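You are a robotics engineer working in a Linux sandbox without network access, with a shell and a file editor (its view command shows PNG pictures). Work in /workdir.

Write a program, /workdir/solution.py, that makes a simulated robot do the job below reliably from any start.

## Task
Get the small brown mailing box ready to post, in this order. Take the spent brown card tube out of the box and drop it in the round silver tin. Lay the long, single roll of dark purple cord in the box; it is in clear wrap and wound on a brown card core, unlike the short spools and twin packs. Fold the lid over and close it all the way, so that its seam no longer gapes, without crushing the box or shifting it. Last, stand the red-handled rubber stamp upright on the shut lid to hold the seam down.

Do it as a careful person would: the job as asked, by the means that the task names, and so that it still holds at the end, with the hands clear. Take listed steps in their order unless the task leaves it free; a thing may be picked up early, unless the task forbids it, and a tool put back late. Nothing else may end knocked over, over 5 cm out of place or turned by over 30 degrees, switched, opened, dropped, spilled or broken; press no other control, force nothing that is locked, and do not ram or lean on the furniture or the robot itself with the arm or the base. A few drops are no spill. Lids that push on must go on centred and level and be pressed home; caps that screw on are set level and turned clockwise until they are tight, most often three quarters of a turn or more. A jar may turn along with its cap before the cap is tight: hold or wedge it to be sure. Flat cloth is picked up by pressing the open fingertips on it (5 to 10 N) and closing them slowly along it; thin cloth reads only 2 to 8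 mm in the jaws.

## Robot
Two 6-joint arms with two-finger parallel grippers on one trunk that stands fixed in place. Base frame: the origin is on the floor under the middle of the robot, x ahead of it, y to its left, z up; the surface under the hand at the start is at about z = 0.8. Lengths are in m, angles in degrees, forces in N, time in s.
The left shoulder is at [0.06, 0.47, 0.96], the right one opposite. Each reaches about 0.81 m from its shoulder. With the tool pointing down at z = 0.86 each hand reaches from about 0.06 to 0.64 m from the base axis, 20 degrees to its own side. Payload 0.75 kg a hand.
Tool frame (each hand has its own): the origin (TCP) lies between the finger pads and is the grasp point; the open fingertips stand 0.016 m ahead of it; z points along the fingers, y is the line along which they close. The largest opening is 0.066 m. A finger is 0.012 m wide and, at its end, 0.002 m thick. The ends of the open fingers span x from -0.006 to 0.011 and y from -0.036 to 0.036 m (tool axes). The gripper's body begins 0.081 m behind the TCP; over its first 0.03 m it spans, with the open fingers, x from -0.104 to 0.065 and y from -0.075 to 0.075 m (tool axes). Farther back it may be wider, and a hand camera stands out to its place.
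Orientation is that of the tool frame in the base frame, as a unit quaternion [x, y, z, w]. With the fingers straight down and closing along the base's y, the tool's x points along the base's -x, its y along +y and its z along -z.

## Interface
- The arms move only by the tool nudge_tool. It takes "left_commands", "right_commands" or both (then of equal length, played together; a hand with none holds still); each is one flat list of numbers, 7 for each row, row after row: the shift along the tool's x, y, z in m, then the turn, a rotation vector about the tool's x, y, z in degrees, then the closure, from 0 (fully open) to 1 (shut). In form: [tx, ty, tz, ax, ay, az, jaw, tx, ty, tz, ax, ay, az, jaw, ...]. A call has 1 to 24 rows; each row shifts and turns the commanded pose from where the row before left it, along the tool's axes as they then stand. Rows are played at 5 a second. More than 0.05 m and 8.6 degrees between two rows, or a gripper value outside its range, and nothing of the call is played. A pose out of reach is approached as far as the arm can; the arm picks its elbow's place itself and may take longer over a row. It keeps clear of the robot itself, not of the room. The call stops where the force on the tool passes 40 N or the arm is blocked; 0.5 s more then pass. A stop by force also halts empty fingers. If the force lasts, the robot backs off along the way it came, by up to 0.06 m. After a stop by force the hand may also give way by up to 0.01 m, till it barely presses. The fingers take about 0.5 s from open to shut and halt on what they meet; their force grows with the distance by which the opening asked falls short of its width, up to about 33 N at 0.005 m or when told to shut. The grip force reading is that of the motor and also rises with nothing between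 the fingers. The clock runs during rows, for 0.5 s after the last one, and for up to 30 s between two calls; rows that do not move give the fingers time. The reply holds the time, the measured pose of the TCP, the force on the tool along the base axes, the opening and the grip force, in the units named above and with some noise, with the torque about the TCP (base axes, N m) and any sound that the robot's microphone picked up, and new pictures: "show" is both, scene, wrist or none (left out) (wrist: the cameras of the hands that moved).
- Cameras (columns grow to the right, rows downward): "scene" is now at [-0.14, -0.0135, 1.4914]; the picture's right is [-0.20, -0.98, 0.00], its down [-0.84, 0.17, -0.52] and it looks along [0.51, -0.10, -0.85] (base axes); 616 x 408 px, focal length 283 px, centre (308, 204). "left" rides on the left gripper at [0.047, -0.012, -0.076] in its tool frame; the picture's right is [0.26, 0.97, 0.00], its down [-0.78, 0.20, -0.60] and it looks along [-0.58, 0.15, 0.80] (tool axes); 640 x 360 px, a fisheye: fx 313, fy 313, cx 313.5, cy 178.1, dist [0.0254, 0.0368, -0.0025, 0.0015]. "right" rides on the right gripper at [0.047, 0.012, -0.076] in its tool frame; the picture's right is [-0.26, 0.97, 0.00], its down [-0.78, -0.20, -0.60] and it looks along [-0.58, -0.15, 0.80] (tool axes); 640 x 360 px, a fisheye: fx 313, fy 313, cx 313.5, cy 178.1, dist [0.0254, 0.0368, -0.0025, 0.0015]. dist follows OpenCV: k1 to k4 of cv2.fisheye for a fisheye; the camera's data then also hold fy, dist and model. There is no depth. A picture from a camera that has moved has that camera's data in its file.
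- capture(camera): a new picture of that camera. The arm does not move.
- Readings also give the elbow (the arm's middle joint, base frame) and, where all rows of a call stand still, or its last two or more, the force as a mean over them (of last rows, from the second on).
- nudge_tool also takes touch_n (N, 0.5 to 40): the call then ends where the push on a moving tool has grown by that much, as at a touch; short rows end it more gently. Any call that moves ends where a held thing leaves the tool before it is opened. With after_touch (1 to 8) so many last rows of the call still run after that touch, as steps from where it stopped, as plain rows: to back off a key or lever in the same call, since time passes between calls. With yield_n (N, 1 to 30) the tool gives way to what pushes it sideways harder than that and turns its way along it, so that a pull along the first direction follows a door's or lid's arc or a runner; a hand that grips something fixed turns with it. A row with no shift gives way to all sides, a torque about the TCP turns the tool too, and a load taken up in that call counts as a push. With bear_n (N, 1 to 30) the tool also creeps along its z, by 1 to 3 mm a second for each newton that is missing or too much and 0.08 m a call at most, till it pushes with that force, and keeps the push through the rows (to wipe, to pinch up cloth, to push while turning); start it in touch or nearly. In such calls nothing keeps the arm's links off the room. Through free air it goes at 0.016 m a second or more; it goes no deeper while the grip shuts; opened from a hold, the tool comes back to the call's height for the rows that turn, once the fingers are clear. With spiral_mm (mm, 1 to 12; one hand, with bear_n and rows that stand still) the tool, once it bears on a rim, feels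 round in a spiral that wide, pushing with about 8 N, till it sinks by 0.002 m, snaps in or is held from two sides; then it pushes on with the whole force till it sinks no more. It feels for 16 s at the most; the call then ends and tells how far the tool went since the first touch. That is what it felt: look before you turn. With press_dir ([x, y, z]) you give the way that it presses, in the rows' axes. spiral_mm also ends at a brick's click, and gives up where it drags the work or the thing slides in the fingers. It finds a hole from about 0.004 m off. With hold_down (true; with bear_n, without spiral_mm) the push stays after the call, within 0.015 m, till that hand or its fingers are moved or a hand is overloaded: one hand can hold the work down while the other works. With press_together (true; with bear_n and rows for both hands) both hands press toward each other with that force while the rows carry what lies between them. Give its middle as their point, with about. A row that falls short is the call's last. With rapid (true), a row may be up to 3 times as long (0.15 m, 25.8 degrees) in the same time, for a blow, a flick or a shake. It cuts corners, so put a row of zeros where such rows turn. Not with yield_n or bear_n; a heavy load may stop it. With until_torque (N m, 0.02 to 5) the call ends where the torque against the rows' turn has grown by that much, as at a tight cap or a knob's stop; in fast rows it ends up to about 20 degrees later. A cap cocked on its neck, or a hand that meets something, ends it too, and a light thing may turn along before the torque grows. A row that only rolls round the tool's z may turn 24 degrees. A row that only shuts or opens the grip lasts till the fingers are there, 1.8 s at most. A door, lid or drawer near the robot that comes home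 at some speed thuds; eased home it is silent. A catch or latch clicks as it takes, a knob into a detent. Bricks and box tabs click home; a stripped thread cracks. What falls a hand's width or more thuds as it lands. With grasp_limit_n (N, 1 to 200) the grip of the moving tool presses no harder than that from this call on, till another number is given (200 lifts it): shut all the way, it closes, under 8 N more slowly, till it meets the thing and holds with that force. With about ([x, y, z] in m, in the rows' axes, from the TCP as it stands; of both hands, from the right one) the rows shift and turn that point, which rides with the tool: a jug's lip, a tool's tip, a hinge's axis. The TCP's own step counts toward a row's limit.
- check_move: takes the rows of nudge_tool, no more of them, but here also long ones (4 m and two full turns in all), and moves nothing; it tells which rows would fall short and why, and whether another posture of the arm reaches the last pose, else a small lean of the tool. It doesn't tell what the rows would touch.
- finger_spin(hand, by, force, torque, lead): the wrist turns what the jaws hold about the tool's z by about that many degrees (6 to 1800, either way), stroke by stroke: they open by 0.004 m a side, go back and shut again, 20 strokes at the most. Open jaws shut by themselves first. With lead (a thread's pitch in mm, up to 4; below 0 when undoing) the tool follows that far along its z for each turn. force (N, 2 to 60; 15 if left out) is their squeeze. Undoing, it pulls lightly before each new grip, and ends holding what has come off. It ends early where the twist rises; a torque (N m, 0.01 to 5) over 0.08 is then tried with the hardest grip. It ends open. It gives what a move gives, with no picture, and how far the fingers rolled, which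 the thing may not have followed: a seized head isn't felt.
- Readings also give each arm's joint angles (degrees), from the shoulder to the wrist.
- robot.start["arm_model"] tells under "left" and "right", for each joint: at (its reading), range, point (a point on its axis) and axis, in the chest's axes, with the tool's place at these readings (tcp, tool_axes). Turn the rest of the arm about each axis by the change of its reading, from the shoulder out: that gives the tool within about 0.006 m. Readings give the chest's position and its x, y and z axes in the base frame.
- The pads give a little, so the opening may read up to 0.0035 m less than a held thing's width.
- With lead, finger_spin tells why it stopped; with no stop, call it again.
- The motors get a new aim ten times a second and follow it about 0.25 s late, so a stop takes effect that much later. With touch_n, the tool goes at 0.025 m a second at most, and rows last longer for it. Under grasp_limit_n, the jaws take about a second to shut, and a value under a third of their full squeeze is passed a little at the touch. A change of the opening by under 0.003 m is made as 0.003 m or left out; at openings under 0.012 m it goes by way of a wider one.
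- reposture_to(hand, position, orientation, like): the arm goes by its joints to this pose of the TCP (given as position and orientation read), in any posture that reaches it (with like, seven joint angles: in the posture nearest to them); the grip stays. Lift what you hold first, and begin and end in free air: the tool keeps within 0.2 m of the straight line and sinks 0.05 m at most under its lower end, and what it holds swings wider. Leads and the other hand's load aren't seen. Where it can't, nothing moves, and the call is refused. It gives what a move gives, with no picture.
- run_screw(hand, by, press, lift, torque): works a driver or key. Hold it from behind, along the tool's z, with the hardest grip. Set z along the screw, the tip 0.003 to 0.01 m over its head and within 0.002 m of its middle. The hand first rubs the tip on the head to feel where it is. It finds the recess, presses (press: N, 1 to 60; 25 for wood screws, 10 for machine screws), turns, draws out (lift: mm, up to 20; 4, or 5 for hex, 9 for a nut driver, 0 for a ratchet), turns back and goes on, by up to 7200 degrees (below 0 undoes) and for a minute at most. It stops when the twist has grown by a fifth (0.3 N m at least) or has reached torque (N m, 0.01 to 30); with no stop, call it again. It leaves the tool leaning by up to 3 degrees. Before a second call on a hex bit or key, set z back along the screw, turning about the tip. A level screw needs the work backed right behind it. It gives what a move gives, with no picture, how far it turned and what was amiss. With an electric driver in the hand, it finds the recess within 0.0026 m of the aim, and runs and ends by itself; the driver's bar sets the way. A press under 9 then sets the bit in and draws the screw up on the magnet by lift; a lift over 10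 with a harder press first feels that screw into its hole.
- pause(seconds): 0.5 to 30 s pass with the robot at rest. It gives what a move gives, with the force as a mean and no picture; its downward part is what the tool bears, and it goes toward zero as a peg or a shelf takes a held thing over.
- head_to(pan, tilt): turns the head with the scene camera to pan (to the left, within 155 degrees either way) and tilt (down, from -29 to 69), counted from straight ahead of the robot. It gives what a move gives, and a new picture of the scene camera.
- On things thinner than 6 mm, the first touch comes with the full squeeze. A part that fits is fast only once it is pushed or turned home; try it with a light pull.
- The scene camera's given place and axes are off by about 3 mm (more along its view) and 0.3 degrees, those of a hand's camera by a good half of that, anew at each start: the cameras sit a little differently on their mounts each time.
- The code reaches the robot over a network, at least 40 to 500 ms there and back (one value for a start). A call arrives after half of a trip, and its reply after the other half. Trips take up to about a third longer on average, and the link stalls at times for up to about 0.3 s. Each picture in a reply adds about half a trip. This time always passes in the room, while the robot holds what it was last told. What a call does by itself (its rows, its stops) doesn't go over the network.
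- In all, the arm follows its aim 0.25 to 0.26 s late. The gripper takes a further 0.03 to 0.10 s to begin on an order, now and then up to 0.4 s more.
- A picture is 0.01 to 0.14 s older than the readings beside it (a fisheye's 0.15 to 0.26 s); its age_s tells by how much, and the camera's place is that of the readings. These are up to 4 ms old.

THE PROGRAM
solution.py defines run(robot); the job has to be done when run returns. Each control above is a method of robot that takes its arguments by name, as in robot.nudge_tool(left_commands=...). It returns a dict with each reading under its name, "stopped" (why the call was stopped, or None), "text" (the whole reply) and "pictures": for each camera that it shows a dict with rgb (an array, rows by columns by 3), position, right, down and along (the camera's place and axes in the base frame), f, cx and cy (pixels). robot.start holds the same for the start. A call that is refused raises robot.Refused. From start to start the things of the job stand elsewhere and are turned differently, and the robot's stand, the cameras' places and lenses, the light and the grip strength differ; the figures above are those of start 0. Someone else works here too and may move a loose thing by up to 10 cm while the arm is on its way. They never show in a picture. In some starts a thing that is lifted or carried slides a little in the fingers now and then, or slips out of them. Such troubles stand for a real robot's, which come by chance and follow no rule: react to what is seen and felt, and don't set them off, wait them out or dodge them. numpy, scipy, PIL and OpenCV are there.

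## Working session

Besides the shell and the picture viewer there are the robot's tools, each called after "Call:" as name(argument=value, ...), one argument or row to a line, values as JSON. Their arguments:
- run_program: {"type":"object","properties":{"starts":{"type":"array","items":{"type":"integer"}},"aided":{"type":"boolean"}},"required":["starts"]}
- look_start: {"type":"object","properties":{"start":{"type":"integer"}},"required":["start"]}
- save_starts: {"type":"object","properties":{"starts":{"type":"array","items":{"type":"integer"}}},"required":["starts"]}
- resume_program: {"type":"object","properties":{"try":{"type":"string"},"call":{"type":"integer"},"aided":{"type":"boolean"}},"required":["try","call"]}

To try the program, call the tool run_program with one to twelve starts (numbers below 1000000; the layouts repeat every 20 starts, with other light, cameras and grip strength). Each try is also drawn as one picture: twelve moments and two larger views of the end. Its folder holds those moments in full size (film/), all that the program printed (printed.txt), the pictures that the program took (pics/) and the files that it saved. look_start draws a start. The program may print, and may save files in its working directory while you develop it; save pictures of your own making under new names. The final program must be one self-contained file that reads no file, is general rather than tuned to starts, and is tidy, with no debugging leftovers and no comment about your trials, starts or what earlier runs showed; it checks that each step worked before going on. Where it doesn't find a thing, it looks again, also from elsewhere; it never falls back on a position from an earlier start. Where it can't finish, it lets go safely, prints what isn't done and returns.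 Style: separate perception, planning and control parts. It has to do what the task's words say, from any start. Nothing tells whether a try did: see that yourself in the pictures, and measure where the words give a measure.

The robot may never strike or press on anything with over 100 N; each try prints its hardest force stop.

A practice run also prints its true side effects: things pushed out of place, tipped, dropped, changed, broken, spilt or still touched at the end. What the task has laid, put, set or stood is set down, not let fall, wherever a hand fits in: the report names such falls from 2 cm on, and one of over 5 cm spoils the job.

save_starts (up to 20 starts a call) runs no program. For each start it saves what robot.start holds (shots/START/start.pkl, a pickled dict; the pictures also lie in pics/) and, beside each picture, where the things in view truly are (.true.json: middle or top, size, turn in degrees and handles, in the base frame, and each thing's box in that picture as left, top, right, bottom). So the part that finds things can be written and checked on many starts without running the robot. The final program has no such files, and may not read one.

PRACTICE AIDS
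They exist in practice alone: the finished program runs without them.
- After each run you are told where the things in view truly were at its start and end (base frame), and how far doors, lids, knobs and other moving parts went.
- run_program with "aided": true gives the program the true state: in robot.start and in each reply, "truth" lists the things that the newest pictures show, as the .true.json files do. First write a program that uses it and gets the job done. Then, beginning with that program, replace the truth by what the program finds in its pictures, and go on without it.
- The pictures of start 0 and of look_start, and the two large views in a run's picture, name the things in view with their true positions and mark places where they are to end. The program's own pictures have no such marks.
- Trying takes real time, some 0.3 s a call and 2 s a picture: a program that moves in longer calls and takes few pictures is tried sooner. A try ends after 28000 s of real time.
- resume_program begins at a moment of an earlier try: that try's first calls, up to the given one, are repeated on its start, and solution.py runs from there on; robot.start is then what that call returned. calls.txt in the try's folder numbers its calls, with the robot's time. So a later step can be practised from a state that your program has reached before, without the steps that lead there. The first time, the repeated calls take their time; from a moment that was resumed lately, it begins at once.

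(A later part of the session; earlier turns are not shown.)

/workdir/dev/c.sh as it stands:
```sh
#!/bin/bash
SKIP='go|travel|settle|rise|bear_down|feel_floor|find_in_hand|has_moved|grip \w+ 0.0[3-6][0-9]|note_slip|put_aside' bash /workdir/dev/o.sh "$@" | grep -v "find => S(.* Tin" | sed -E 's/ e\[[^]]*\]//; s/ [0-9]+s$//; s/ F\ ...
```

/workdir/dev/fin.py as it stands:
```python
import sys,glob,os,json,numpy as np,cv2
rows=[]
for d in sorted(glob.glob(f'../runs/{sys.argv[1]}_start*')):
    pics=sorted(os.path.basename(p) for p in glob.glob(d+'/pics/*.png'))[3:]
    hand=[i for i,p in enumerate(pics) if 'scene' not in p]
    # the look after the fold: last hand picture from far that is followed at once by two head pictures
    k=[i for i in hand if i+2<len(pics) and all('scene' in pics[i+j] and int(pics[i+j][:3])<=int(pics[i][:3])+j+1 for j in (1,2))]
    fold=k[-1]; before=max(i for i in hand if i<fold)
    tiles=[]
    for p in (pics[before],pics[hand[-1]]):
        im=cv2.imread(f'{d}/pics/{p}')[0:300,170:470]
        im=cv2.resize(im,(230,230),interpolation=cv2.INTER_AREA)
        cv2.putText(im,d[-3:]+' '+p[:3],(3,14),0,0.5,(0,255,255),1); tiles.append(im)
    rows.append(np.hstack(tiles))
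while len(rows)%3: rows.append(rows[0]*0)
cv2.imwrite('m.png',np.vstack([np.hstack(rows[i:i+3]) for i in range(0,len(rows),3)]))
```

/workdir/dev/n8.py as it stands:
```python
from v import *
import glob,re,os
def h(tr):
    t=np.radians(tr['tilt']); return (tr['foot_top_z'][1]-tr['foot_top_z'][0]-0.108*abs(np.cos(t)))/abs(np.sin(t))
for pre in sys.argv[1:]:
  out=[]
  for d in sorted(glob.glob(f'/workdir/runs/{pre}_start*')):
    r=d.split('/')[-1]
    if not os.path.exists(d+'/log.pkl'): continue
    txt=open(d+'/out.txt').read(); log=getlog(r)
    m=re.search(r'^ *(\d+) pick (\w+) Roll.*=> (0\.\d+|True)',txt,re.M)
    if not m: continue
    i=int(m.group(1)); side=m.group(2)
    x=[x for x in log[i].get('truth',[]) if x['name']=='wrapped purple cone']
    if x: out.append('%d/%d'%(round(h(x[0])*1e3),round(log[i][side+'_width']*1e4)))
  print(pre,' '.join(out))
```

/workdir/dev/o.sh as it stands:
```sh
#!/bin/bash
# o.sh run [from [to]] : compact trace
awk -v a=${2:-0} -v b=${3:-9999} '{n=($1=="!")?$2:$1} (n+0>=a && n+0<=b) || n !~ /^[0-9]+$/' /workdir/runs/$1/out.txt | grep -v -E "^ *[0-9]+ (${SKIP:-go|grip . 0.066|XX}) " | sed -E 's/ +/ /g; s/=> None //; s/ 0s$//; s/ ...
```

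Call:
run_program(
  starts=[224,225,226,227,228,229,230,231,232,233,234,235],
)

```text
start 224: the program ran to its end; ended at 240 s after 91 calls; force stops 0; side effects: none; picture: runs/051_start224/film.png
truly, at the start (base frame, m): spent card core middle [0.39, 0.0, 0.825], turned -90.0 degrees; scrap tin top [0.445, -0.243, 0.804], turned 166.0 degrees; wrapped purple cone middle [0.444, 0.176, 0.815], turned -90.0 degrees; mailing box top [0.39, 0.0, 0.804], turned 90.0 degrees; mailing box lid middle [0.318, 0.0, 0.901], turned to 110.0 degrees (shut 0.0, open 115.0); rubber stamp middle [0.368, -0.342, 0.839], turned -89.0 degrees; mailing box top top [0.314, 0.0, 0.905], turned 90.0 degrees; kraft mailing box middle [0.39, 0.0, 0.821], turned 90.0 degrees; scrap tin middle [0.445, -0.243, 0.825], turned 166.0 degrees; whale-fall blue cord spool middle [0.603, 0.089, 0.922], turned -90.0 degrees; prussian blue cord spool middle [0.603, 0.118, 0.922], turned -90.0 degrees; jade blue cord spool middle [0.603, 0.059, 0.922], turned -90.0 degrees; iceland blue cord spool middle [0.603, 0.148, 0.922], turned -90.0 degrees; kraft sample tray middle [0.62, 0.08, 0.944], turned -90.0 degrees; moonlight blue cord spool middle [0.632, 0.088, 0.956], turned -90.0 degrees; wave blue cord spool middle [0.632, 0.118, 0.956], turned -90.0 degrees
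truly, at the end (base frame, m): spent card core middle [0.441, -0.247, 0.825], turned 179.0 degrees; scrap tin top [0.445, -0.243, 0.804], turned 166.0 degrees; wrapped purple cone middle [0.387, -0.001, 0.821], turned -178.0 degrees; mailing box top [0.394, 0.001, 0.804], turned 90.0 degrees; mailing box lid middle [0.403, 0.001, 0.842], turned to -0.0 degrees (shut 0.0, open 115.0); rubber stamp middle [0.414, 0.004, 0.883], turned -58.0 degrees; mailing box top top [0.409, 0.001, 0.844], turned 90.0 degrees; sponge middle [0.32, -0.6, 0.816]; scrap tin middle [0.445, -0.243, 0.825], turned 166.0 degrees; spray bottle trigger middle [0.388, -0.807, 1.025], turned to -0.0 degrees (shut 0.0, open 20.0); wrapped ivory spool middle [0.554, 0.443, 0.814], turned 46.0 degrees; wrapped coral spool middle [0.538, 0.336, 0.814], turned 72.0 degrees; wrapped lilac spool middle [0.527, 0.291, 0.814], turned 174.0 degrees; red cord sample sachet middle [0.55, -0.565, 0.801], turned -86.0 degrees; blue cord cone middle [0.605, 0.5, 0.862], turned -90.0 degrees; blossom twin pack middle [0.585, 0.389, 0.814], turned -52.0 degrees
truly, parts that move: mailing box lid turns from 0 (shut) to 115 (open) degrees: 110 at the start, -0 to 114.2 on the way, -0 at the end; bench scale tare button slides from 0 (shut) to 2 (open) mm: -0 at the start, -0 to -0 on the way, -0 at the end; spray bottle trigger turns from 0 (shut) to 20 (open) degrees: -0 at the start, -0 to -0 on the way, -0 at the end
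The box is ready to post.

start 225: the program ran to its end; ended at 242 s after 101 calls; force stops 0; side effects: none; picture: runs/051_start225/film.png
truly, at the start (base frame, m): spent card core middle [0.39, 0.1, 0.825], turned -90.0 degrees; scrap tin top [0.412, -0.088, 0.804], turned -139.0 degrees; wrapped purple cone middle [0.444, 0.276, 0.815], turned -90.0 degrees; mailing box top [0.39, 0.1, 0.804], turned 90.0 degrees; mailing box lid middle [0.318, 0.1, 0.901], turned to 110.0 degrees (shut 0.0, open 115.0); rubber stamp middle [0.3, -0.183, 0.839], turned 72.0 degrees; mailing box top top [0.314, 0.1, 0.905], turned 90.0 degrees; scrap tin middle [0.412, -0.088, 0.825], turned -139.0 degrees; kraft mailing box middle [0.39, 0.1, 0.821], turned 90.0 degrees; iceland blue cord spool middle [0.603, 0.248, 0.922], turned -90.0 degrees; prussian blue cord spool middle [0.603, 0.218, 0.922], turned -90.0 degrees; sea blue cord spool middle [0.632, 0.247, 0.956], turned -90.0 degrees; whale-fall blue cord spool middle [0.603, 0.189, 0.922], turned -90.0 degrees; wave blue cord spool middle [0.632, 0.218, 0.956], turned -90.0 degrees; moonlight blue cord spool middle [0.632, 0.188, 0.956], turned -90.0 degrees; jade blue cord spool middle [0.603, 0.159, 0.922], turned -90.0 degrees
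truly, at the end (base frame, m): spent card core middle [0.413, -0.088, 0.825], turned 17.0 degrees; scrap tin top [0.412, -0.088, 0.804], turned -139.0 degrees; mailing box top [0.395, 0.098, 0.804], turned 90.0 degrees; mailing box lid middle [0.404, 0.098, 0.842], turned to -0.0 degrees (shut 0.0, open 115.0); rubber stamp middle [0.416, 0.09, 0.883], turned 71.0 degrees; mailing box top top [0.41, 0.098, 0.844], turned 90.0 degrees; sponge middle [0.32, -0.5, 0.816]; spray bottle trigger middle [0.388, -0.707, 1.025], turned to -0.0 degrees (shut 0.0, open 20.0); spray bottle middle [0.42, -0.725, 0.935], turned -30.0 degrees; wrapped lilac spool middle [0.527, 0.391, 0.814], turned 174.0 degrees; wrapped coral spool middle [0.538, 0.436, 0.814], turned 72.0 degrees; red cord sample sachet middle [0.55, -0.465, 0.801], turned -86.0 degrees; green cord sample sachet middle [0.54, -0.545, 0.801], turned -96.0 degrees; wrapped ivory spool middle [0.554, 0.543, 0.814], turned 46.0 degrees; blossom twin pack middle [0.585, 0.489, 0.814], turned -52.0 degrees; yellow cord sample sachet middle [0.55, -0.625, 0.801], turned -81.0 degrees
truly, parts that move: mailing box lid turns from 0 (shut) to 115 (open) degrees: 110 at the start, -0 to 110.3 on the way, -0 at the end; bench scale tare button slides from 0 (shut) to 2 (open) mm: -0 at the start, -0 to -0 on the way, -0 at the end; spray bottle trigger turns from 0 (shut) to 20 (open) degrees: -0 at the start, -0 to -0 on the way, -0 at the end
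The box is ready to post.

start 226: the program ran to its end; ended at 249 s after 88 calls; force stops 0; side effects: none; picture: runs/051_start226/film.png
truly, at the start (base frame, m): spent card core middle [0.39, 0.0, 0.825], turned -90.0 degrees; scrap tin top [0.44, -0.137, 0.804], turned 20.0 degrees; wrapped purple cone middle [0.444, 0.176, 0.815], turned -90.0 degrees; mailing box top [0.39, 0.0, 0.804], turned 90.0 degrees; mailing box lid middle [0.318, 0.0, 0.901], turned to 110.0 degrees (shut 0.0, open 115.0); rubber stamp middle [0.296, -0.259, 0.839], turned -105.0 degrees; mailing box top top [0.314, 0.0, 0.905], turned 90.0 degrees; scrap tin middle [0.44, -0.137, 0.825], turned 20.0 degrees; kraft mailing box middle [0.39, 0.0, 0.821], turned 90.0 degrees; bench scale tare button middle [0.544, -0.255, 0.819], slid to -0.0 (shut 0.0, open 0.002); navy twin pack middle [0.562, -0.06, 0.814], turned -93.0 degrees; whale-fall blue cord spool middle [0.603, 0.089, 0.922], turned -90.0 degrees; prussian blue cord spool middle [0.603, 0.118, 0.922], turned -90.0 degrees; jade blue cord spool middle [0.603, 0.059, 0.922], turned -90.0 degrees; iceland blue cord spool middle [0.603, 0.148, 0.922], turned -90.0 degrees; moonlight blue cord spool middle [0.632, 0.088, 0.956], turned -90.0 degrees
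truly, at the end (base frame, m): spent card core middle [0.438, -0.139, 0.825], turned 175.0 degrees; scrap tin top [0.44, -0.137, 0.804], turned 20.0 degrees; wrapped purple cone middle [0.387, -0.004, 0.818], turned -179.0 degrees; mailing box top [0.39, 0.0, 0.804], turned 90.0 degrees; mailing box lid middle [0.399, 0.0, 0.842], turned to -0.0 degrees (shut 0.0, open 115.0); rubber stamp middle [0.409, 0.003, 0.883], turned -91.0 degrees; mailing box top top [0.405, 0.0, 0.844], turned 90.0 degrees; sponge middle [0.32, -0.6, 0.816]; empty bobbin middle [0.535, 0.545, 0.822], turned 110.0 degrees; empty bobbin middle [0.525, 0.59, 0.822], turned 70.0 degrees; wrapped ivory spool middle [0.554, 0.443, 0.814], turned 46.0 degrees; wrapped coral spool middle [0.538, 0.336, 0.814], turned 72.0 degrees; red cord sample sachet middle [0.55, -0.565, 0.801], turned -86.0 degrees; wrapped lilac spool middle [0.527, 0.291, 0.814], turned 174.0 degrees; blue cord cone middle [0.605, 0.5, 0.862], turned -90.0 degrees; green cord sample sachet middle [0.54, -0.645, 0.801], turned -96.0 degrees
truly, parts that move: mailing box lid turns from 0 (shut) to 115 (open) degrees: 110 at the start, -0 to 110.1 on the way, -0 at the end; bench scale tare button slides from 0 (shut) to 2 (open) mm: -0 at the start, -0 to -0 on the way, -0 at the end; spray bottle trigger turns from 0 (shut) to 20 (open) degrees: -0 at the start, -0 to -0 on the way, -0 at the end
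! 61 None ['heard: thud']
The box is ready to post.

start 227: the program ran to its end; ended at 243 s after 90 calls; force stops 0; side effects: none; picture: runs/051_start227/film.png
truly, at the start (base frame, m): spent card core middle [0.39, 0.0, 0.825], turned -90.0 degrees; scrap tin top [0.407, -0.234, 0.804], turned 25.0 degrees; wrapped purple cone middle [0.444, 0.176, 0.815], turned -90.0 degrees; mailing box top [0.39, 0.0, 0.804], turned 90.0 degrees; mailing box lid middle [0.318, 0.0, 0.901], turned to 110.0 degrees (shut 0.0, open 115.0); rubber stamp middle [0.313, -0.305, 0.839], turned 134.0 degrees; mailing box top top [0.314, 0.0, 0.905], turned 90.0 degrees; kraft mailing box middle [0.39, 0.0, 0.821], turned 90.0 degrees; scrap tin middle [0.407, -0.234, 0.825], turned 25.0 degrees; prussian blue cord spool middle [0.603, 0.118, 0.922], turned -90.0 degrees; iceland blue cord spool middle [0.603, 0.148, 0.922], turned -90.0 degrees; whale-fall blue cord spool middle [0.603, 0.089, 0.922], turned -90.0 degrees; jade blue cord spool middle [0.603, 0.059, 0.922], turned -90.0 degrees; wave blue cord spool middle [0.632, 0.118, 0.956], turned -90.0 degrees; wrapped dusky rose spool middle [0.549, 0.158, 0.815], turned -17.0 degrees; sea blue cord spool middle [0.632, 0.147, 0.956], turned -90.0 degrees
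truly, at the end (base frame, m): spent card core middle [0.402, -0.236, 0.825], turned -163.0 degrees; scrap tin top [0.407, -0.234, 0.804], turned 25.0 degrees; mailing box top [0.391, -0.001, 0.804], turned 90.0 degrees; mailing box lid middle [0.4, -0.001, 0.842], turned to -0.0 degrees (shut 0.0, open 115.0); rubber stamp middle [0.409, -0.001, 0.883], turned 164.0 degrees; mailing box top top [0.406, -0.001, 0.844], turned 90.0 degrees; sponge middle [0.32, -0.6, 0.816]; scrap tin middle [0.407, -0.234, 0.825], turned 25.0 degrees; spray bottle trigger middle [0.388, -0.807, 1.025], turned to -0.0 degrees (shut 0.0, open 20.0); empty bobbin middle [0.535, 0.545, 0.822], turned 110.0 degrees; empty bobbin middle [0.525, 0.59, 0.822], turned 70.0 degrees; wrapped ivory spool middle [0.554, 0.444, 0.814], turned 46.0 degrees; wrapped coral spool middle [0.538, 0.336, 0.814], turned 72.0 degrees; wrapped lilac spool middle [0.527, 0.292, 0.814], turned 174.0 degrees; red cord sample sachet middle [0.55, -0.565, 0.801], turned -86.0 degrees; blue cord cone middle [0.605, 0.5, 0.862], turned -90.0 degrees
truly, parts that move: mailing box lid turns from 0 (shut) to 115 (open) degrees: 110 at the start, -0 to 110.1 on the way, -0 at the end; bench scale tare button slides from 0 (shut) to 2 (open) mm: -0 at the start, -0 to -0 on the way, -0 at the end; spray bottle trigger turns from 0 (shut) to 20 (open) degrees: -0 at the start, -0 to -0 on the way, -0 at the end
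The box is ready to post.

start 228: the program ran to its end; ended at 243 s after 95 calls; force stops 0; side effects: none; picture: runs/051_start228/film.png
truly, at the start (base frame, m): spent card core middle [0.39, 0.1, 0.825], turned -90.0 degrees; scrap tin top [0.444, -0.169, 0.804], turned 177.0 degrees; wrapped purple cone middle [0.444, 0.276, 0.815], turned -90.0 degrees; mailing box top [0.39, 0.1, 0.804], turned 90.0 degrees; mailing box lid middle [0.318, 0.1, 0.901], turned to 110.0 degrees (shut 0.0, open 115.0); rubber stamp middle [0.266, -0.222, 0.839], turned 49.0 degrees; mailing box top top [0.314, 0.1, 0.905], turned 90.0 degrees; kraft mailing box middle [0.39, 0.1, 0.821], turned 90.0 degrees; whale-fall blue cord spool middle [0.603, 0.189, 0.922], turned -90.0 degrees; jade blue cord spool middle [0.603, 0.159, 0.922], turned -90.0 degrees; prussian blue cord spool middle [0.603, 0.218, 0.922], turned -90.0 degrees; scrap tin middle [0.444, -0.169, 0.825], turned 177.0 degrees; iceland blue cord spool middle [0.603, 0.248, 0.922], turned -90.0 degrees; kraft sample tray middle [0.62, 0.18, 0.944], turned -90.0 degrees; moonlight blue cord spool middle [0.632, 0.188, 0.956], turned -90.0 degrees; wave blue cord spool middle [0.632, 0.218, 0.956], turned -90.0 degrees
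truly, at the end (base frame, m): spent card core middle [0.452, -0.166, 0.815], turned 117.0 degrees; mailing box top [0.394, 0.099, 0.804], turned 90.0 degrees; mailing box lid middle [0.403, 0.099, 0.842], turned to -0.0 degrees (shut 0.0, open 115.0); rubber stamp middle [0.417, 0.11, 0.883], turned 169.0 degrees; mailing box top top [0.409, 0.099, 0.844], turned 90.0 degrees; sponge middle [0.32, -0.5, 0.816]; spray bottle trigger middle [0.388, -0.707, 1.025], turned to -0.0 degrees (shut 0.0, open 20.0); spray bottle middle [0.42, -0.725, 0.935], turned -30.0 degrees; wrapped lilac spool middle [0.527, 0.391, 0.814], turned 174.0 degrees; wrapped coral spool middle [0.538, 0.436, 0.814], turned 72.0 degrees; red cord sample sachet middle [0.55, -0.465, 0.801], turned -86.0 degrees; green cord sample sachet middle [0.54, -0.545, 0.801], turned -96.0 degrees; wrapped ivory spool middle [0.554, 0.543, 0.814], turned 46.0 degrees; scrap tin middle [0.444, -0.169, 0.825], turned 177.0 degrees; blossom twin pack middle [0.585, 0.489, 0.814], turned -52.0 degrees; empty bobbin middle [0.535, 0.645, 0.822], turned 110.0 degrees
truly, parts that move: mailing box lid turns from 0 (shut) to 115 (open) degrees: 110 at the start, -0 to 110.4 on the way, -0 at the end; bench scale tare button slides from 0 (shut) to 2 (open) mm: -0 at the start, -0 to -0 on the way, -0 at the end; spray bottle trigger turns from 0 (shut) to 20 (open) degrees: -0 at the start, -0 to -0 on the way, -0 at the end; printer power switch turns from -12 (shut) to 12 (open) degrees: -12 at the start, -12 to -12 on the way, -12 at the end
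The box is ready to post.

start 229: the program ran to its end; ended at 243 s after 93 calls; force stops 0; side effects: none; picture: runs/051_start229/film.png
truly, at the start (base frame, m): spent card core middle [0.39, 0.1, 0.825], turned -90.0 degrees; scrap tin top [0.448, -0.101, 0.804], turned 16.0 degrees; wrapped purple cone middle [0.444, 0.276, 0.815], turned -90.0 degrees; mailing box top [0.39, 0.1, 0.804], turned 90.0 degrees; mailing box lid middle [0.318, 0.1, 0.901], turned to 110.0 degrees (shut 0.0, open 115.0); rubber stamp middle [0.288, -0.133, 0.839], turned 130.0 degrees; mailing box top top [0.314, 0.1, 0.905], turned 90.0 degrees; scrap tin middle [0.448, -0.101, 0.825], turned 16.0 degrees; kraft mailing box middle [0.39, 0.1, 0.821], turned 90.0 degrees; bench scale tare button middle [0.544, -0.155, 0.819], slid to -0.0 (shut 0.0, open 0.002); navy twin pack middle [0.562, 0.04, 0.814], turned -93.0 degrees; prussian blue cord spool middle [0.603, 0.218, 0.922], turned -90.0 degrees; whale-fall blue cord spool middle [0.603, 0.189, 0.922], turned -90.0 degrees; iceland blue cord spool middle [0.603, 0.248, 0.922], turned -90.0 degrees; jade blue cord spool middle [0.603, 0.159, 0.922], turned -90.0 degrees; wave blue cord spool middle [0.632, 0.218, 0.956], turned -90.0 degrees
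truly, at the end (base frame, m): spent card core middle [0.428, -0.104, 0.825], turned -122.0 degrees; scrap tin top [0.444, -0.103, 0.804], turned 17.0 degrees; mailing box top [0.391, 0.099, 0.804], turned 90.0 degrees; mailing box lid middle [0.4, 0.099, 0.842], turned to -0.0 degrees (shut 0.0, open 115.0); rubber stamp middle [0.405, 0.101, 0.883], turned 160.0 degrees; mailing box top top [0.406, 0.099, 0.844], turned 90.0 degrees; sponge middle [0.32, -0.5, 0.816]; spray bottle trigger middle [0.388, -0.707, 1.025], turned to -0.0 degrees (shut 0.0, open 20.0); spray bottle middle [0.42, -0.725, 0.935], turned -30.0 degrees; wrapped lilac spool middle [0.527, 0.391, 0.814], turned 174.0 degrees; wrapped coral spool middle [0.538, 0.436, 0.814], turned 72.0 degrees; red cord sample sachet middle [0.55, -0.465, 0.801], turned -86.0 degrees; green cord sample sachet middle [0.54, -0.545, 0.801], turned -96.0 degrees; wrapped ivory spool middle [0.554, 0.543, 0.814], turned 46.0 degrees; blossom twin pack middle [0.585, 0.489, 0.814], turned -52.0 degrees; yellow cord sample sachet middle [0.55, -0.625, 0.801], turned -81.0 degrees
truly, parts that move: mailing box lid turns from 0 (shut) to 115 (open) degrees: 110 at the start, -0 to 110.1 on the way, -0 at the end; bench scale tare button slides from 0 (shut) to 2 (open) mm: -0 at the start, -0 to -0 on the way, -0 at the end; spray bottle trigger turns from 0 (shut) to 20 (open) degrees: -0 at the start, -0 to -0 on the way, -0 at the end
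The box is ready to post.

start 230: the program ran to its end; ended at 222 s after 88 calls; force stops 0; side effects: none; picture: runs/051_start230/film.png
truly, at the start (base frame, m): spent card core middle [0.39, 0.1, 0.825], turned -90.0 degrees; scrap tin top [0.442, -0.182, 0.804], turned 84.0 degrees; wrapped purple cone middle [0.444, 0.276, 0.815], turned -90.0 degrees; mailing box top [0.39, 0.1, 0.804], turned 90.0 degrees; mailing box lid middle [0.318, 0.1, 0.901], turned to 110.0 degrees (shut 0.0, open 115.0); rubber stamp middle [0.381, -0.069, 0.839], turned 18.0 degrees; mailing box top top [0.314, 0.1, 0.905], turned 90.0 degrees; kraft mailing box middle [0.39, 0.1, 0.821], turned 90.0 degrees; scrap tin middle [0.442, -0.182, 0.825], turned 84.0 degrees; bench scale tare button middle [0.544, -0.155, 0.819], slid to -0.0 (shut 0.0, open 0.002); prussian blue cord spool middle [0.603, 0.218, 0.922], turned -90.0 degrees; whale-fall blue cord spool middle [0.603, 0.189, 0.922], turned -90.0 degrees; iceland blue cord spool middle [0.603, 0.248, 0.922], turned -90.0 degrees; jade blue cord spool middle [0.603, 0.159, 0.922], turned -90.0 degrees; navy twin pack middle [0.562, 0.04, 0.814], turned -93.0 degrees; wave blue cord spool middle [0.632, 0.218, 0.956], turned -90.0 degrees
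truly, at the end (base frame, m): spent card core middle [0.446, -0.174, 0.826], turned -143.0 degrees; mailing box top [0.39, 0.099, 0.804], turned 90.0 degrees; mailing box lid middle [0.399, 0.099, 0.842], turned to -0.0 degrees (shut 0.0, open 115.0); rubber stamp middle [0.408, 0.098, 0.883], turned 32.0 degrees; mailing box top top [0.405, 0.099, 0.844], turned 90.0 degrees; sponge middle [0.32, -0.5, 0.816]; spray bottle trigger middle [0.388, -0.707, 1.025], turned to -0.0 degrees (shut 0.0, open 20.0); spray bottle middle [0.42, -0.725, 0.935], turned -30.0 degrees; wrapped lilac spool middle [0.527, 0.391, 0.814], turned 174.0 degrees; wrapped coral spool middle [0.538, 0.436, 0.814], turned 72.0 degrees; red cord sample sachet middle [0.55, -0.465, 0.801], turned -86.0 degrees; green cord sample sachet middle [0.54, -0.545, 0.801], turned -96.0 degrees; scrap tin middle [0.442, -0.182, 0.825], turned 84.0 degrees; wrapped ivory spool middle [0.554, 0.543, 0.814], turned 46.0 degrees; blossom twin pack middle [0.585, 0.489, 0.814], turned -52.0 degrees; yellow cord sample sachet middle [0.55, -0.625, 0.801], turned -81.0 degrees
truly, parts that move: mailing box lid turns from 0 (shut) to 115 (open) degrees: 110 at the start, -0 to 110.4 on the way, -0 at the end; bench scale tare button slides from 0 (shut) to 2 (open) mm: -0 at the start, -0 to -0 on the way, -0 at the end; spray bottle trigger turns from 0 (shut) to 20 (open) degrees: -0 at the start, -0 to -0 on the way, -0 at the end; printer power switch turns from -12 (shut) to 12 (open) degrees: -12 at the start, -12 to -12 on the way, -12 at the end
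The box is ready to post.

start 231: the program ran to its end; ended at 292 s after 103 calls; force stops 0; side effects: none; picture: runs/051_start231/film.png
truly, at the start (base frame, m): spent card core middle [0.39, 0.0, 0.825], turned -90.0 degrees; scrap tin top [0.374, -0.141, 0.804], turned 151.0 degrees; wrapped purple cone middle [0.444, 0.176, 0.815], turned -90.0 degrees; mailing box top [0.39, 0.0, 0.804], turned 90.0 degrees; mailing box lid middle [0.318, 0.0, 0.901], turned to 110.0 degrees (shut 0.0, open 115.0); rubber stamp middle [0.259, -0.251, 0.839], turned -40.0 degrees; mailing box top top [0.314, 0.0, 0.905], turned 90.0 degrees; scrap tin middle [0.374, -0.141, 0.825], turned 151.0 degrees; kraft mailing box middle [0.39, 0.0, 0.821], turned 90.0 degrees; bench scale tare button middle [0.544, -0.255, 0.819], slid to -0.0 (shut 0.0, open 0.002); whale-fall blue cord spool middle [0.603, 0.089, 0.922], turned -90.0 degrees; jade blue cord spool middle [0.603, 0.059, 0.922], turned -90.0 degrees; prussian blue cord spool middle [0.603, 0.118, 0.922], turned -90.0 degrees; navy twin pack middle [0.562, -0.06, 0.814], turned -93.0 degrees; iceland blue cord spool middle [0.603, 0.148, 0.922], turned -90.0 degrees; kraft sample tray middle [0.62, 0.08, 0.944], turned -90.0 degrees
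truly, at the end (base frame, m): spent card core middle [0.373, -0.143, 0.825], turned -135.0 degrees; scrap tin top [0.374, -0.141, 0.804], turned 151.0 degrees; mailing box top [0.391, -0.001, 0.804], turned 90.0 degrees; mailing box lid middle [0.4, -0.001, 0.842], turned to -0.0 degrees (shut 0.0, open 115.0); rubber stamp middle [0.41, 0.005, 0.883], turned -25.0 degrees; mailing box top top [0.406, -0.001, 0.844], turned 90.0 degrees; sponge middle [0.32, -0.6, 0.816]; spray bottle trigger middle [0.388, -0.807, 1.025], turned to -0.0 degrees (shut 0.0, open 20.0); empty bobbin middle [0.525, 0.59, 0.822], turned 70.0 degrees; wrapped ivory spool middle [0.554, 0.443, 0.814], turned 46.0 degrees; wrapped coral spool middle [0.538, 0.336, 0.814], turned 72.0 degrees; scrap tin middle [0.374, -0.141, 0.825], turned 151.0 degrees; wrapped lilac spool middle [0.527, 0.291, 0.814], turned 174.0 degrees; red cord sample sachet middle [0.55, -0.565, 0.801], turned -86.0 degrees; blue cord cone middle [0.605, 0.5, 0.862], turned -90.0 degrees; blossom twin pack middle [0.585, 0.389, 0.814], turned -52.0 degrees
truly, parts that move: mailing box lid turns from 0 (shut) to 115 (open) degrees: 110 at the start, -0 to 110.5 on the way, -0 at the end; bench scale tare button slides from 0 (shut) to 2 (open) mm: -0 at the start, -0 to -0 on the way, -0 at the end; spray bottle trigger turns from 0 (shut) to 20 (open) degrees: -0 at the start, -0 to -0 on the way, -0 at the end
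The box is ready to post.

start 232: the program ran to its end; ended at 290 s after 108 calls; force stops 0; side effects: none; picture: runs/051_start232/film.png
truly, at the start (base frame, m): spent card core middle [0.39, 0.0, 0.825], turned -90.0 degrees; scrap tin top [0.463, -0.249, 0.804], turned 11.0 degrees; wrapped purple cone middle [0.444, 0.176, 0.815], turned -90.0 degrees; mailing box top [0.39, 0.0, 0.804], turned 90.0 degrees; mailing box lid middle [0.318, 0.0, 0.901], turned to 110.0 degrees (shut 0.0, open 115.0); rubber stamp middle [0.344, -0.172, 0.839], turned 25.0 degrees; mailing box top top [0.314, 0.0, 0.905], turned 90.0 degrees; scrap tin middle [0.463, -0.249, 0.825], turned 11.0 degrees; bench scale tare button middle [0.544, -0.255, 0.819], slid to -0.0 (shut 0.0, open 0.002); kraft mailing box middle [0.39, 0.0, 0.821], turned 90.0 degrees; bench scale middle [0.63, -0.2, 0.809], turned -90.0 degrees; navy twin pack middle [0.562, -0.06, 0.814], turned -93.0 degrees; whale-fall blue cord spool middle [0.603, 0.089, 0.922], turned -90.0 degrees; prussian blue cord spool middle [0.603, 0.118, 0.922], turned -90.0 degrees; jade blue cord spool middle [0.603, 0.059, 0.922], turned -90.0 degrees; iceland blue cord spool middle [0.603, 0.148, 0.922], turned -90.0 degrees
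truly, at the end (base frame, m): spent card core middle [0.457, -0.252, 0.825], turned 179.0 degrees; scrap tin top [0.463, -0.249, 0.804], turned 11.0 degrees; wrapped purple cone middle [0.387, -0.003, 0.818], turned -178.0 degrees; mailing box top [0.392, 0.0, 0.804], turned 90.0 degrees; mailing box lid middle [0.401, 0.0, 0.842], turned to -0.0 degrees (shut 0.0, open 115.0); rubber stamp middle [0.414, 0.004, 0.883], turned 35.0 degrees; mailing box top top [0.407, 0.0, 0.844], turned 90.0 degrees; sponge middle [0.32, -0.6, 0.816]; scrap tin middle [0.463, -0.249, 0.825], turned 11.0 degrees; empty bobbin middle [0.525, 0.59, 0.822], turned 70.0 degrees; wrapped ivory spool middle [0.554, 0.444, 0.814], turned 46.0 degrees; wrapped coral spool middle [0.538, 0.336, 0.814], turned 72.0 degrees; wrapped lilac spool middle [0.527, 0.292, 0.814], turned 174.0 degrees; red cord sample sachet middle [0.55, -0.565, 0.801], turned -86.0 degrees; blue cord cone middle [0.605, 0.5, 0.862], turned -90.0 degrees; blossom twin pack middle [0.585, 0.389, 0.814], turned -52.0 degrees
truly, parts that move: mailing box lid turns from 0 (shut) to 115 (open) degrees: 110 at the start, -0 to 114.8 on the way, -0 at the end; bench scale tare button slides from 0 (shut) to 2 (open) mm: -0 at the start, -0 to -0 on the way, -0 at the end
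! 41 stopped in row 4 (left hand): the held thing left the tool; the commanded pose is now the measured one []
The box is ready to post.

start 233: the program ran to its end; ended at 302 s after 116 calls; force stops 0; side effects: none; picture: runs/051_start233/film.png
truly, at the start (base frame, m): spent card core middle [0.39, 0.0, 0.825], turned -90.0 degrees; scrap tin top [0.463, -0.257, 0.804], turned 7.0 degrees; wrapped purple cone middle [0.444, 0.176, 0.815], turned -90.0 degrees; mailing box top [0.39, 0.0, 0.804], turned 90.0 degrees; mailing box lid middle [0.318, 0.0, 0.901], turned to 110.0 degrees (shut 0.0, open 115.0); rubber stamp middle [0.343, -0.354, 0.839], turned -114.0 degrees; mailing box top top [0.314, 0.0, 0.905], turned 90.0 degrees; kraft mailing box middle [0.39, 0.0, 0.821], turned 90.0 degrees; scrap tin middle [0.463, -0.257, 0.825], turned 7.0 degrees; bench scale tare button middle [0.544, -0.255, 0.819], slid to -0.0 (shut 0.0, open 0.002); whale-fall blue cord spool middle [0.603, 0.089, 0.922], turned -90.0 degrees; jade blue cord spool middle [0.603, 0.059, 0.922], turned -90.0 degrees; prussian blue cord spool middle [0.603, 0.118, 0.922], turned -90.0 degrees; iceland blue cord spool middle [0.603, 0.148, 0.922], turned -90.0 degrees; navy twin pack middle [0.562, -0.06, 0.814], turned -93.0 degrees; kraft sample tray middle [0.62, 0.08, 0.944], turned -90.0 degrees
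truly, at the end (base frame, m): spent card core middle [0.463, -0.258, 0.825], turned -178.0 degrees; scrap tin top [0.463, -0.257, 0.804], turned 6.0 degrees; wrapped purple cone middle [0.392, 0.005, 0.822], turned -175.0 degrees; mailing box top [0.394, 0.001, 0.804], turned 92.0 degrees; mailing box lid middle [0.403, 0.002, 0.842], turned to -0.0 degrees (shut 0.0, open 115.0); rubber stamp middle [0.416, 0.002, 0.883], turned -71.0 degrees; mailing box top top [0.409, 0.002, 0.844], turned 92.0 degrees; sponge middle [0.32, -0.6, 0.816]; scrap tin middle [0.463, -0.257, 0.825], turned 6.0 degrees; spray bottle trigger middle [0.388, -0.807, 1.025], turned to -0.0 degrees (shut 0.0, open 20.0); wrapped ivory spool middle [0.554, 0.444, 0.814], turned 46.0 degrees; wrapped coral spool middle [0.538, 0.336, 0.814], turned 72.0 degrees; wrapped lilac spool middle [0.527, 0.292, 0.814], turned 174.0 degrees; red cord sample sachet middle [0.55, -0.565, 0.801], turned -86.0 degrees; blue cord cone middle [0.605, 0.5, 0.862], turned -90.0 degrees; blossom twin pack middle [0.585, 0.389, 0.814], turned -52.0 degrees
truly, parts that move: mailing box lid turns from 0 (shut) to 115 (open) degrees: 110 at the start, -0 to 111.1 on the way, -0 at the end; bench scale tare button slides from 0 (shut) to 2 (open) mm: -0 at the start, -0 to -0 on the way, -0 at the end; spray bottle trigger turns from 0 (shut) to 20 (open) degrees: -0 at the start, -0 to -0 on the way, -0 at the end; printer power switch turns from -12 (shut) to 12 (open) degrees: -12 at the start, -12 to -12 on the way, -12 at the end
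The box is ready to post.

start 234: the program ran to its end; ended at 237 s after 92 calls; force stops 0; side effects: none; picture: runs/051_start234/film.png
truly, at the start (base frame, m): spent card core middle [0.39, 0.0, 0.825], turned -90.0 degrees; scrap tin top [0.395, -0.237, 0.804], turned 3.0 degrees; wrapped purple cone middle [0.444, 0.176, 0.815], turned -90.0 degrees; mailing box top [0.39, 0.0, 0.804], turned 90.0 degrees; mailing box lid middle [0.318, 0.0, 0.901], turned to 110.0 degrees (shut 0.0, open 115.0); rubber stamp middle [0.451, -0.36, 0.839], turned 31.0 degrees; mailing box top top [0.314, 0.0, 0.905], turned 90.0 degrees; scrap tin middle [0.395, -0.237, 0.825], turned 3.0 degrees; kraft mailing box middle [0.39, 0.0, 0.821], turned 90.0 degrees; bench scale tare button middle [0.544, -0.255, 0.819], slid to -0.0 (shut 0.0, open 0.002); jade blue cord spool middle [0.603, 0.059, 0.922], turned -90.0 degrees; whale-fall blue cord spool middle [0.603, 0.089, 0.922], turned -90.0 degrees; prussian blue cord spool middle [0.603, 0.118, 0.922], turned -90.0 degrees; iceland blue cord spool middle [0.603, 0.148, 0.922], turned -90.0 degrees; moonlight blue cord spool middle [0.632, 0.088, 0.956], turned -90.0 degrees; kraft sample tray middle [0.62, 0.08, 0.944], turned -90.0 degrees
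truly, at the end (base frame, m): spent card core middle [0.39, -0.241, 0.825], turned -180.0 degrees; scrap tin top [0.395, -0.238, 0.804], turned 3.0 degrees; mailing box top [0.394, 0.0, 0.804], turned 90.0 degrees; mailing box lid middle [0.403, 0.0, 0.842], turned to -0.0 degrees (shut 0.0, open 115.0); rubber stamp middle [0.413, 0.002, 0.883], turned 77.0 degrees; mailing box top top [0.409, 0.0, 0.844], turned 90.0 degrees; sponge middle [0.32, -0.6, 0.816]; scrap tin middle [0.395, -0.238, 0.825], turned 3.0 degrees; spray bottle trigger middle [0.388, -0.807, 1.025], turned to -0.0 degrees (shut 0.0, open 20.0); empty bobbin middle [0.535, 0.545, 0.822], turned 110.0 degrees; empty bobbin middle [0.525, 0.59, 0.822], turned 70.0 degrees; wrapped ivory spool middle [0.554, 0.444, 0.814], turned 46.0 degrees; wrapped coral spool middle [0.538, 0.336, 0.814], turned 72.0 degrees; red cord sample sachet middle [0.55, -0.565, 0.801], turned -86.0 degrees; wrapped lilac spool middle [0.527, 0.292, 0.814], turned 174.0 degrees; blue cord cone middle [0.605, 0.5, 0.862], turned -90.0 degrees
truly, parts that move: mailing box lid turns from 0 (shut) to 115 (open) degrees: 110 at the start, -0 to 114.4 on the way, -0 at the end; bench scale tare button slides from 0 (shut) to 2 (open) mm: -0 at the start, -0 to -0 on the way, -0 at the end; spray bottle trigger turns from 0 (shut) to 20 (open) degrees: -0 at the start, -0 to -0 on the way, -0 at the end; printer power switch turns from -12 (shut) to 12 (open) degrees: -12 at the start, -12 to -12 on the way, -12 at the end; print button slides from 0 (shut) to 2 (open) mm: -0 at the start, -0 to -0 on the way, -0 at the end
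! 64 None ['heard: thud']
The box is ready to post.

start 235: the program ran to its end; ended at 246 s after 99 calls; force stops 0; side effects: none; picture: runs/051_start235/film.png
truly, at the start (base frame, m): spent card core middle [0.39, 0.05, 0.825], turned -90.0 degrees; scrap tin top [0.296, -0.128, 0.804], turned -77.0 degrees; wrapped purple cone middle [0.444, 0.226, 0.815], turned -90.0 degrees; mailing box top [0.39, 0.05, 0.804], turned 90.0 degrees; mailing box lid middle [0.318, 0.05, 0.901], turned to 110.0 degrees (shut 0.0, open 115.0); rubber stamp middle [0.394, -0.27, 0.839], turned 16.0 degrees; mailing box top top [0.314, 0.05, 0.905], turned 90.0 degrees; scrap tin middle [0.296, -0.128, 0.825], turned -77.0 degrees; kraft mailing box middle [0.39, 0.05, 0.821], turned 90.0 degrees; whale-fall blue cord spool middle [0.603, 0.139, 0.922], turned -90.0 degrees; prussian blue cord spool middle [0.603, 0.168, 0.922], turned -90.0 degrees; jade blue cord spool middle [0.603, 0.109, 0.922], turned -90.0 degrees; iceland blue cord spool middle [0.603, 0.198, 0.922], turned -90.0 degrees; bench scale tare button middle [0.544, -0.205, 0.819], slid to -0.0 (shut 0.0, open 0.002); moonlight blue cord spool middle [0.632, 0.138, 0.956], turned -90.0 degrees; wave blue cord spool middle [0.632, 0.168, 0.956], turned -90.0 degrees
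truly, at the end (base frame, m): spent card core middle [0.283, -0.136, 0.825], turned -14.0 degrees; scrap tin top [0.287, -0.131, 0.804], turned -78.0 degrees; mailing box top [0.391, 0.049, 0.804], turned 90.0 degrees; mailing box lid middle [0.4, 0.049, 0.842], turned to -0.0 degrees (shut 0.0, open 115.0); rubber stamp middle [0.419, 0.064, 0.883], turned 62.0 degrees; mailing box top top [0.406, 0.049, 0.844], turned 90.0 degrees; sponge middle [0.32, -0.55, 0.816]; spray bottle trigger middle [0.388, -0.757, 1.025], turned to -0.0 degrees (shut 0.0, open 20.0); scrap tin middle [0.287, -0.131, 0.825], turned -78.0 degrees; wrapped coral spool middle [0.538, 0.386, 0.814], turned 72.0 degrees; wrapped lilac spool middle [0.527, 0.342, 0.814], turned 174.0 degrees; wrapped ivory spool middle [0.554, 0.494, 0.814], turned 46.0 degrees; red cord sample sachet middle [0.55, -0.515, 0.801], turned -86.0 degrees; spray bottle middle [0.42, -0.775, 0.935], turned -30.0 degrees; green cord sample sachet middle [0.54, -0.595, 0.801], turned -96.0 degrees; blossom twin pack middle [0.585, 0.439, 0.814], turned -52.0 degrees
truly, parts that move: mailing box lid turns from 0 (shut) to 115 (open) degrees: 110 at the start, -0 to 110.2 on the way, -0 at the end; bench scale tare button slides from 0 (shut) to 2 (open) mm: -0 at the start, -0 to -0 on the way, -0 at the end; spray bottle trigger turns from 0 (shut) to 20 (open) degrees: -0 at the start, -0 to -0 on the way, -0 at the end
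The box is ready to post.
```

```bash
cd /workdir; for s in 235 233; do echo == $s; bash dev/c.sh 051_start$s 8 200 | grep -v -E "read_label|align =>" | cut -c1-170; done; cd dev; python3 n8.py 051; python3 fin.py 051
```

```text
== 235
 8 find => S(.86 Tube[.3908 .0548 .8252] z[-0 .01 1])
 8 plan_move => T(9.9 L ([.391 .055 .837] <-135,26,0>) -> ([.297 -.124 .854] <-60,26,0>) Tin)
 12 find => S(.98 Box[.3908 .0549] yaw .5 lid 111.5)
 19 grip L 0 6.000 at [.389 .0541 .8337] w.022
 20 pick L Tube ([.391 .055 .837] <-135,26,0>) 0 => True
 26 lower L ([.298 -.127 .852] <-60,26,0>) => True
 28 put L <-60,26,0> => True
 29 find => S(.64 Box[.3913 .0545] yaw .6 lid 111.0)
 33 find => S(.82 Tube[.2858 -.1322 .8249] z[0 -0 1])
 35 find => S(.68 Roll?[.4341 .2286 .8149] z[1 .01 -0])
 35 plan_move => T(8.4 L ([.433 .231 .82] <1,10,0>) -> ([.384 .067 .83] <-87,10,-16>) Box)
 42 grip L 0 28.000 at [.4364 .2287 .8184] w.044
 43 pick L 0 => True
 56 find => S(.91 Box[.3914 .0549] yaw .6 lid 111.3)
 58 lower L ([.384 .063 .83] <-87,10,-16>) => True
 60 put L <-87,10,-16> => True
 63 find => S(.83 Roll^[.3754 .058 .8204] z[0 .99 .1])
 64 grip L 0 5 at [.3767 .0878 .9664] w.000
 73 find => S(.91 Box[.3936 .0531] yaw .1 lid .5)
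 74 find => S(.90 Box[.3937 .0531] yaw .1 lid .4)
 77 find => S(.99 Stamp[.4015 -.2634 .8006] z[.01 -0 1]) d[-0 -0 -1]
 77 plan_move => T(2.4 R ([.402 -.264 .864] <15,26,0>) -> ([.408 .055 .905] <60,26,0>) Box)
 85 grip R 0 20.000 at [.4013 -.2642 .8625] w.024
 86 pick R Stamp ([.402 -.264 .864] <15,26,0>) 0 => True
 93 lower R ([.406 .05 .906] <60,33,0>) => True
 95 put R <60,26,0> => True
 98 find => S(.96 Stamp[.4186 .0701 .8444] z[0 0 1])
The box is ready to post.
== 233
 8 find => S(.87 Tube[.3916 .0001 .825] z[-0 0 1])
 8 plan_move => T(6.7 R ([.392 0 .837] <120,26,0>) -> ([.469 -.258 .855] <30,18,0>) Tin)
 15 grip R 0 6.000 at [.3917 .0014 .8369] w.022
 16 pick R Tube ([.392 0 .837] <120,26,0>) 0 => True
 22 lower R ([.471 -.257 .855] <30,18,0>) => True
 24 put R <30,18,0> => True
 25 find => S(.89 Box[.3912 .0005] yaw 1.5 lid 110.0)
 29 find => S(.82 Tube[.4675 -.259 .825] z[-0 -.01 1])
 33 find => S(.89 Box[.3915 .0003] yaw 1.3 lid 110.1)
 35 find => S(.78 Roll?[.4336 .1719 .8149] z[1 .04 -0])
 35 plan_move => T(11.2 L ([.432 .174 .82] <2,18,0>) -> ([.382 .013 .83] <-84,17,-16>) Box)
 41 grip L 0 28.000 at [.4358 .1704 .8187] w.043
 42 pick L 0 => True
 55 find => S(.95 Box[.3882 .0004] yaw 1.4 lid 108.3)
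 57 lower L ([.382 .009 .83] <-83,18,-16>) => True
 59 put L <-84,17,-16> => True
 62 find => S(.89 Roll^[.3717 .0102 .8193] z[-.09 1 -0])
 62 plan_lift => T(26.5 R ([.386 .008 .825] <-85,-30,-8>) -> ([.386 .008 .825] <-85,-30,-8>) Box)
 67 pick R 0 => False
 70 find => S(.63 Roll?[.3727 .0087 .8209] z[-.1 .99 .1])
 70 plan_lift => T(22.4 R ([.387 .007 .827] <96,26,8>) -> ([.387 .007 .827] <96,26,8>) Box)
 79 grip R 0 28.000 at [.3911 .0124 .8247] w.045
 80 pick R 1 => True
 83 set_down R
 86 find => S(.67 Roll?[.3816 .0161 .8191] z[-.12 .99 0])
 87 grip R 0 5 at [.3919 -.0483 .9617] w.000
 96 find => S(.81 Box[.3991 0] yaw 1.5 lid .4)
 97 find => S(.84 Box[.3991 .0002] yaw 1.6 lid .4)
 99 find => S(.96 Stamp[.3477 -.3544 .8007] z[.01 0 1])
 99 plan_move => T(.7 R ([.348 -.354 .864] <15,18,0>) -> ([.416 0 .905] <60,18,0>) Box)
 104 grip R 0 20.000 at [.3477 -.3535 .8617] w.023
 105 pick R Stamp ([.348 -.354 .864] <15,18,0>) 0 => True
 110 lower R ([.416 0 .904] <60,18,1>) => True
 112 put R <60,18,0> => True
 115 find => S(.95 Stamp[.4208 .001 .8438] z[0 0 1])
The box is ready to post.
051 
```

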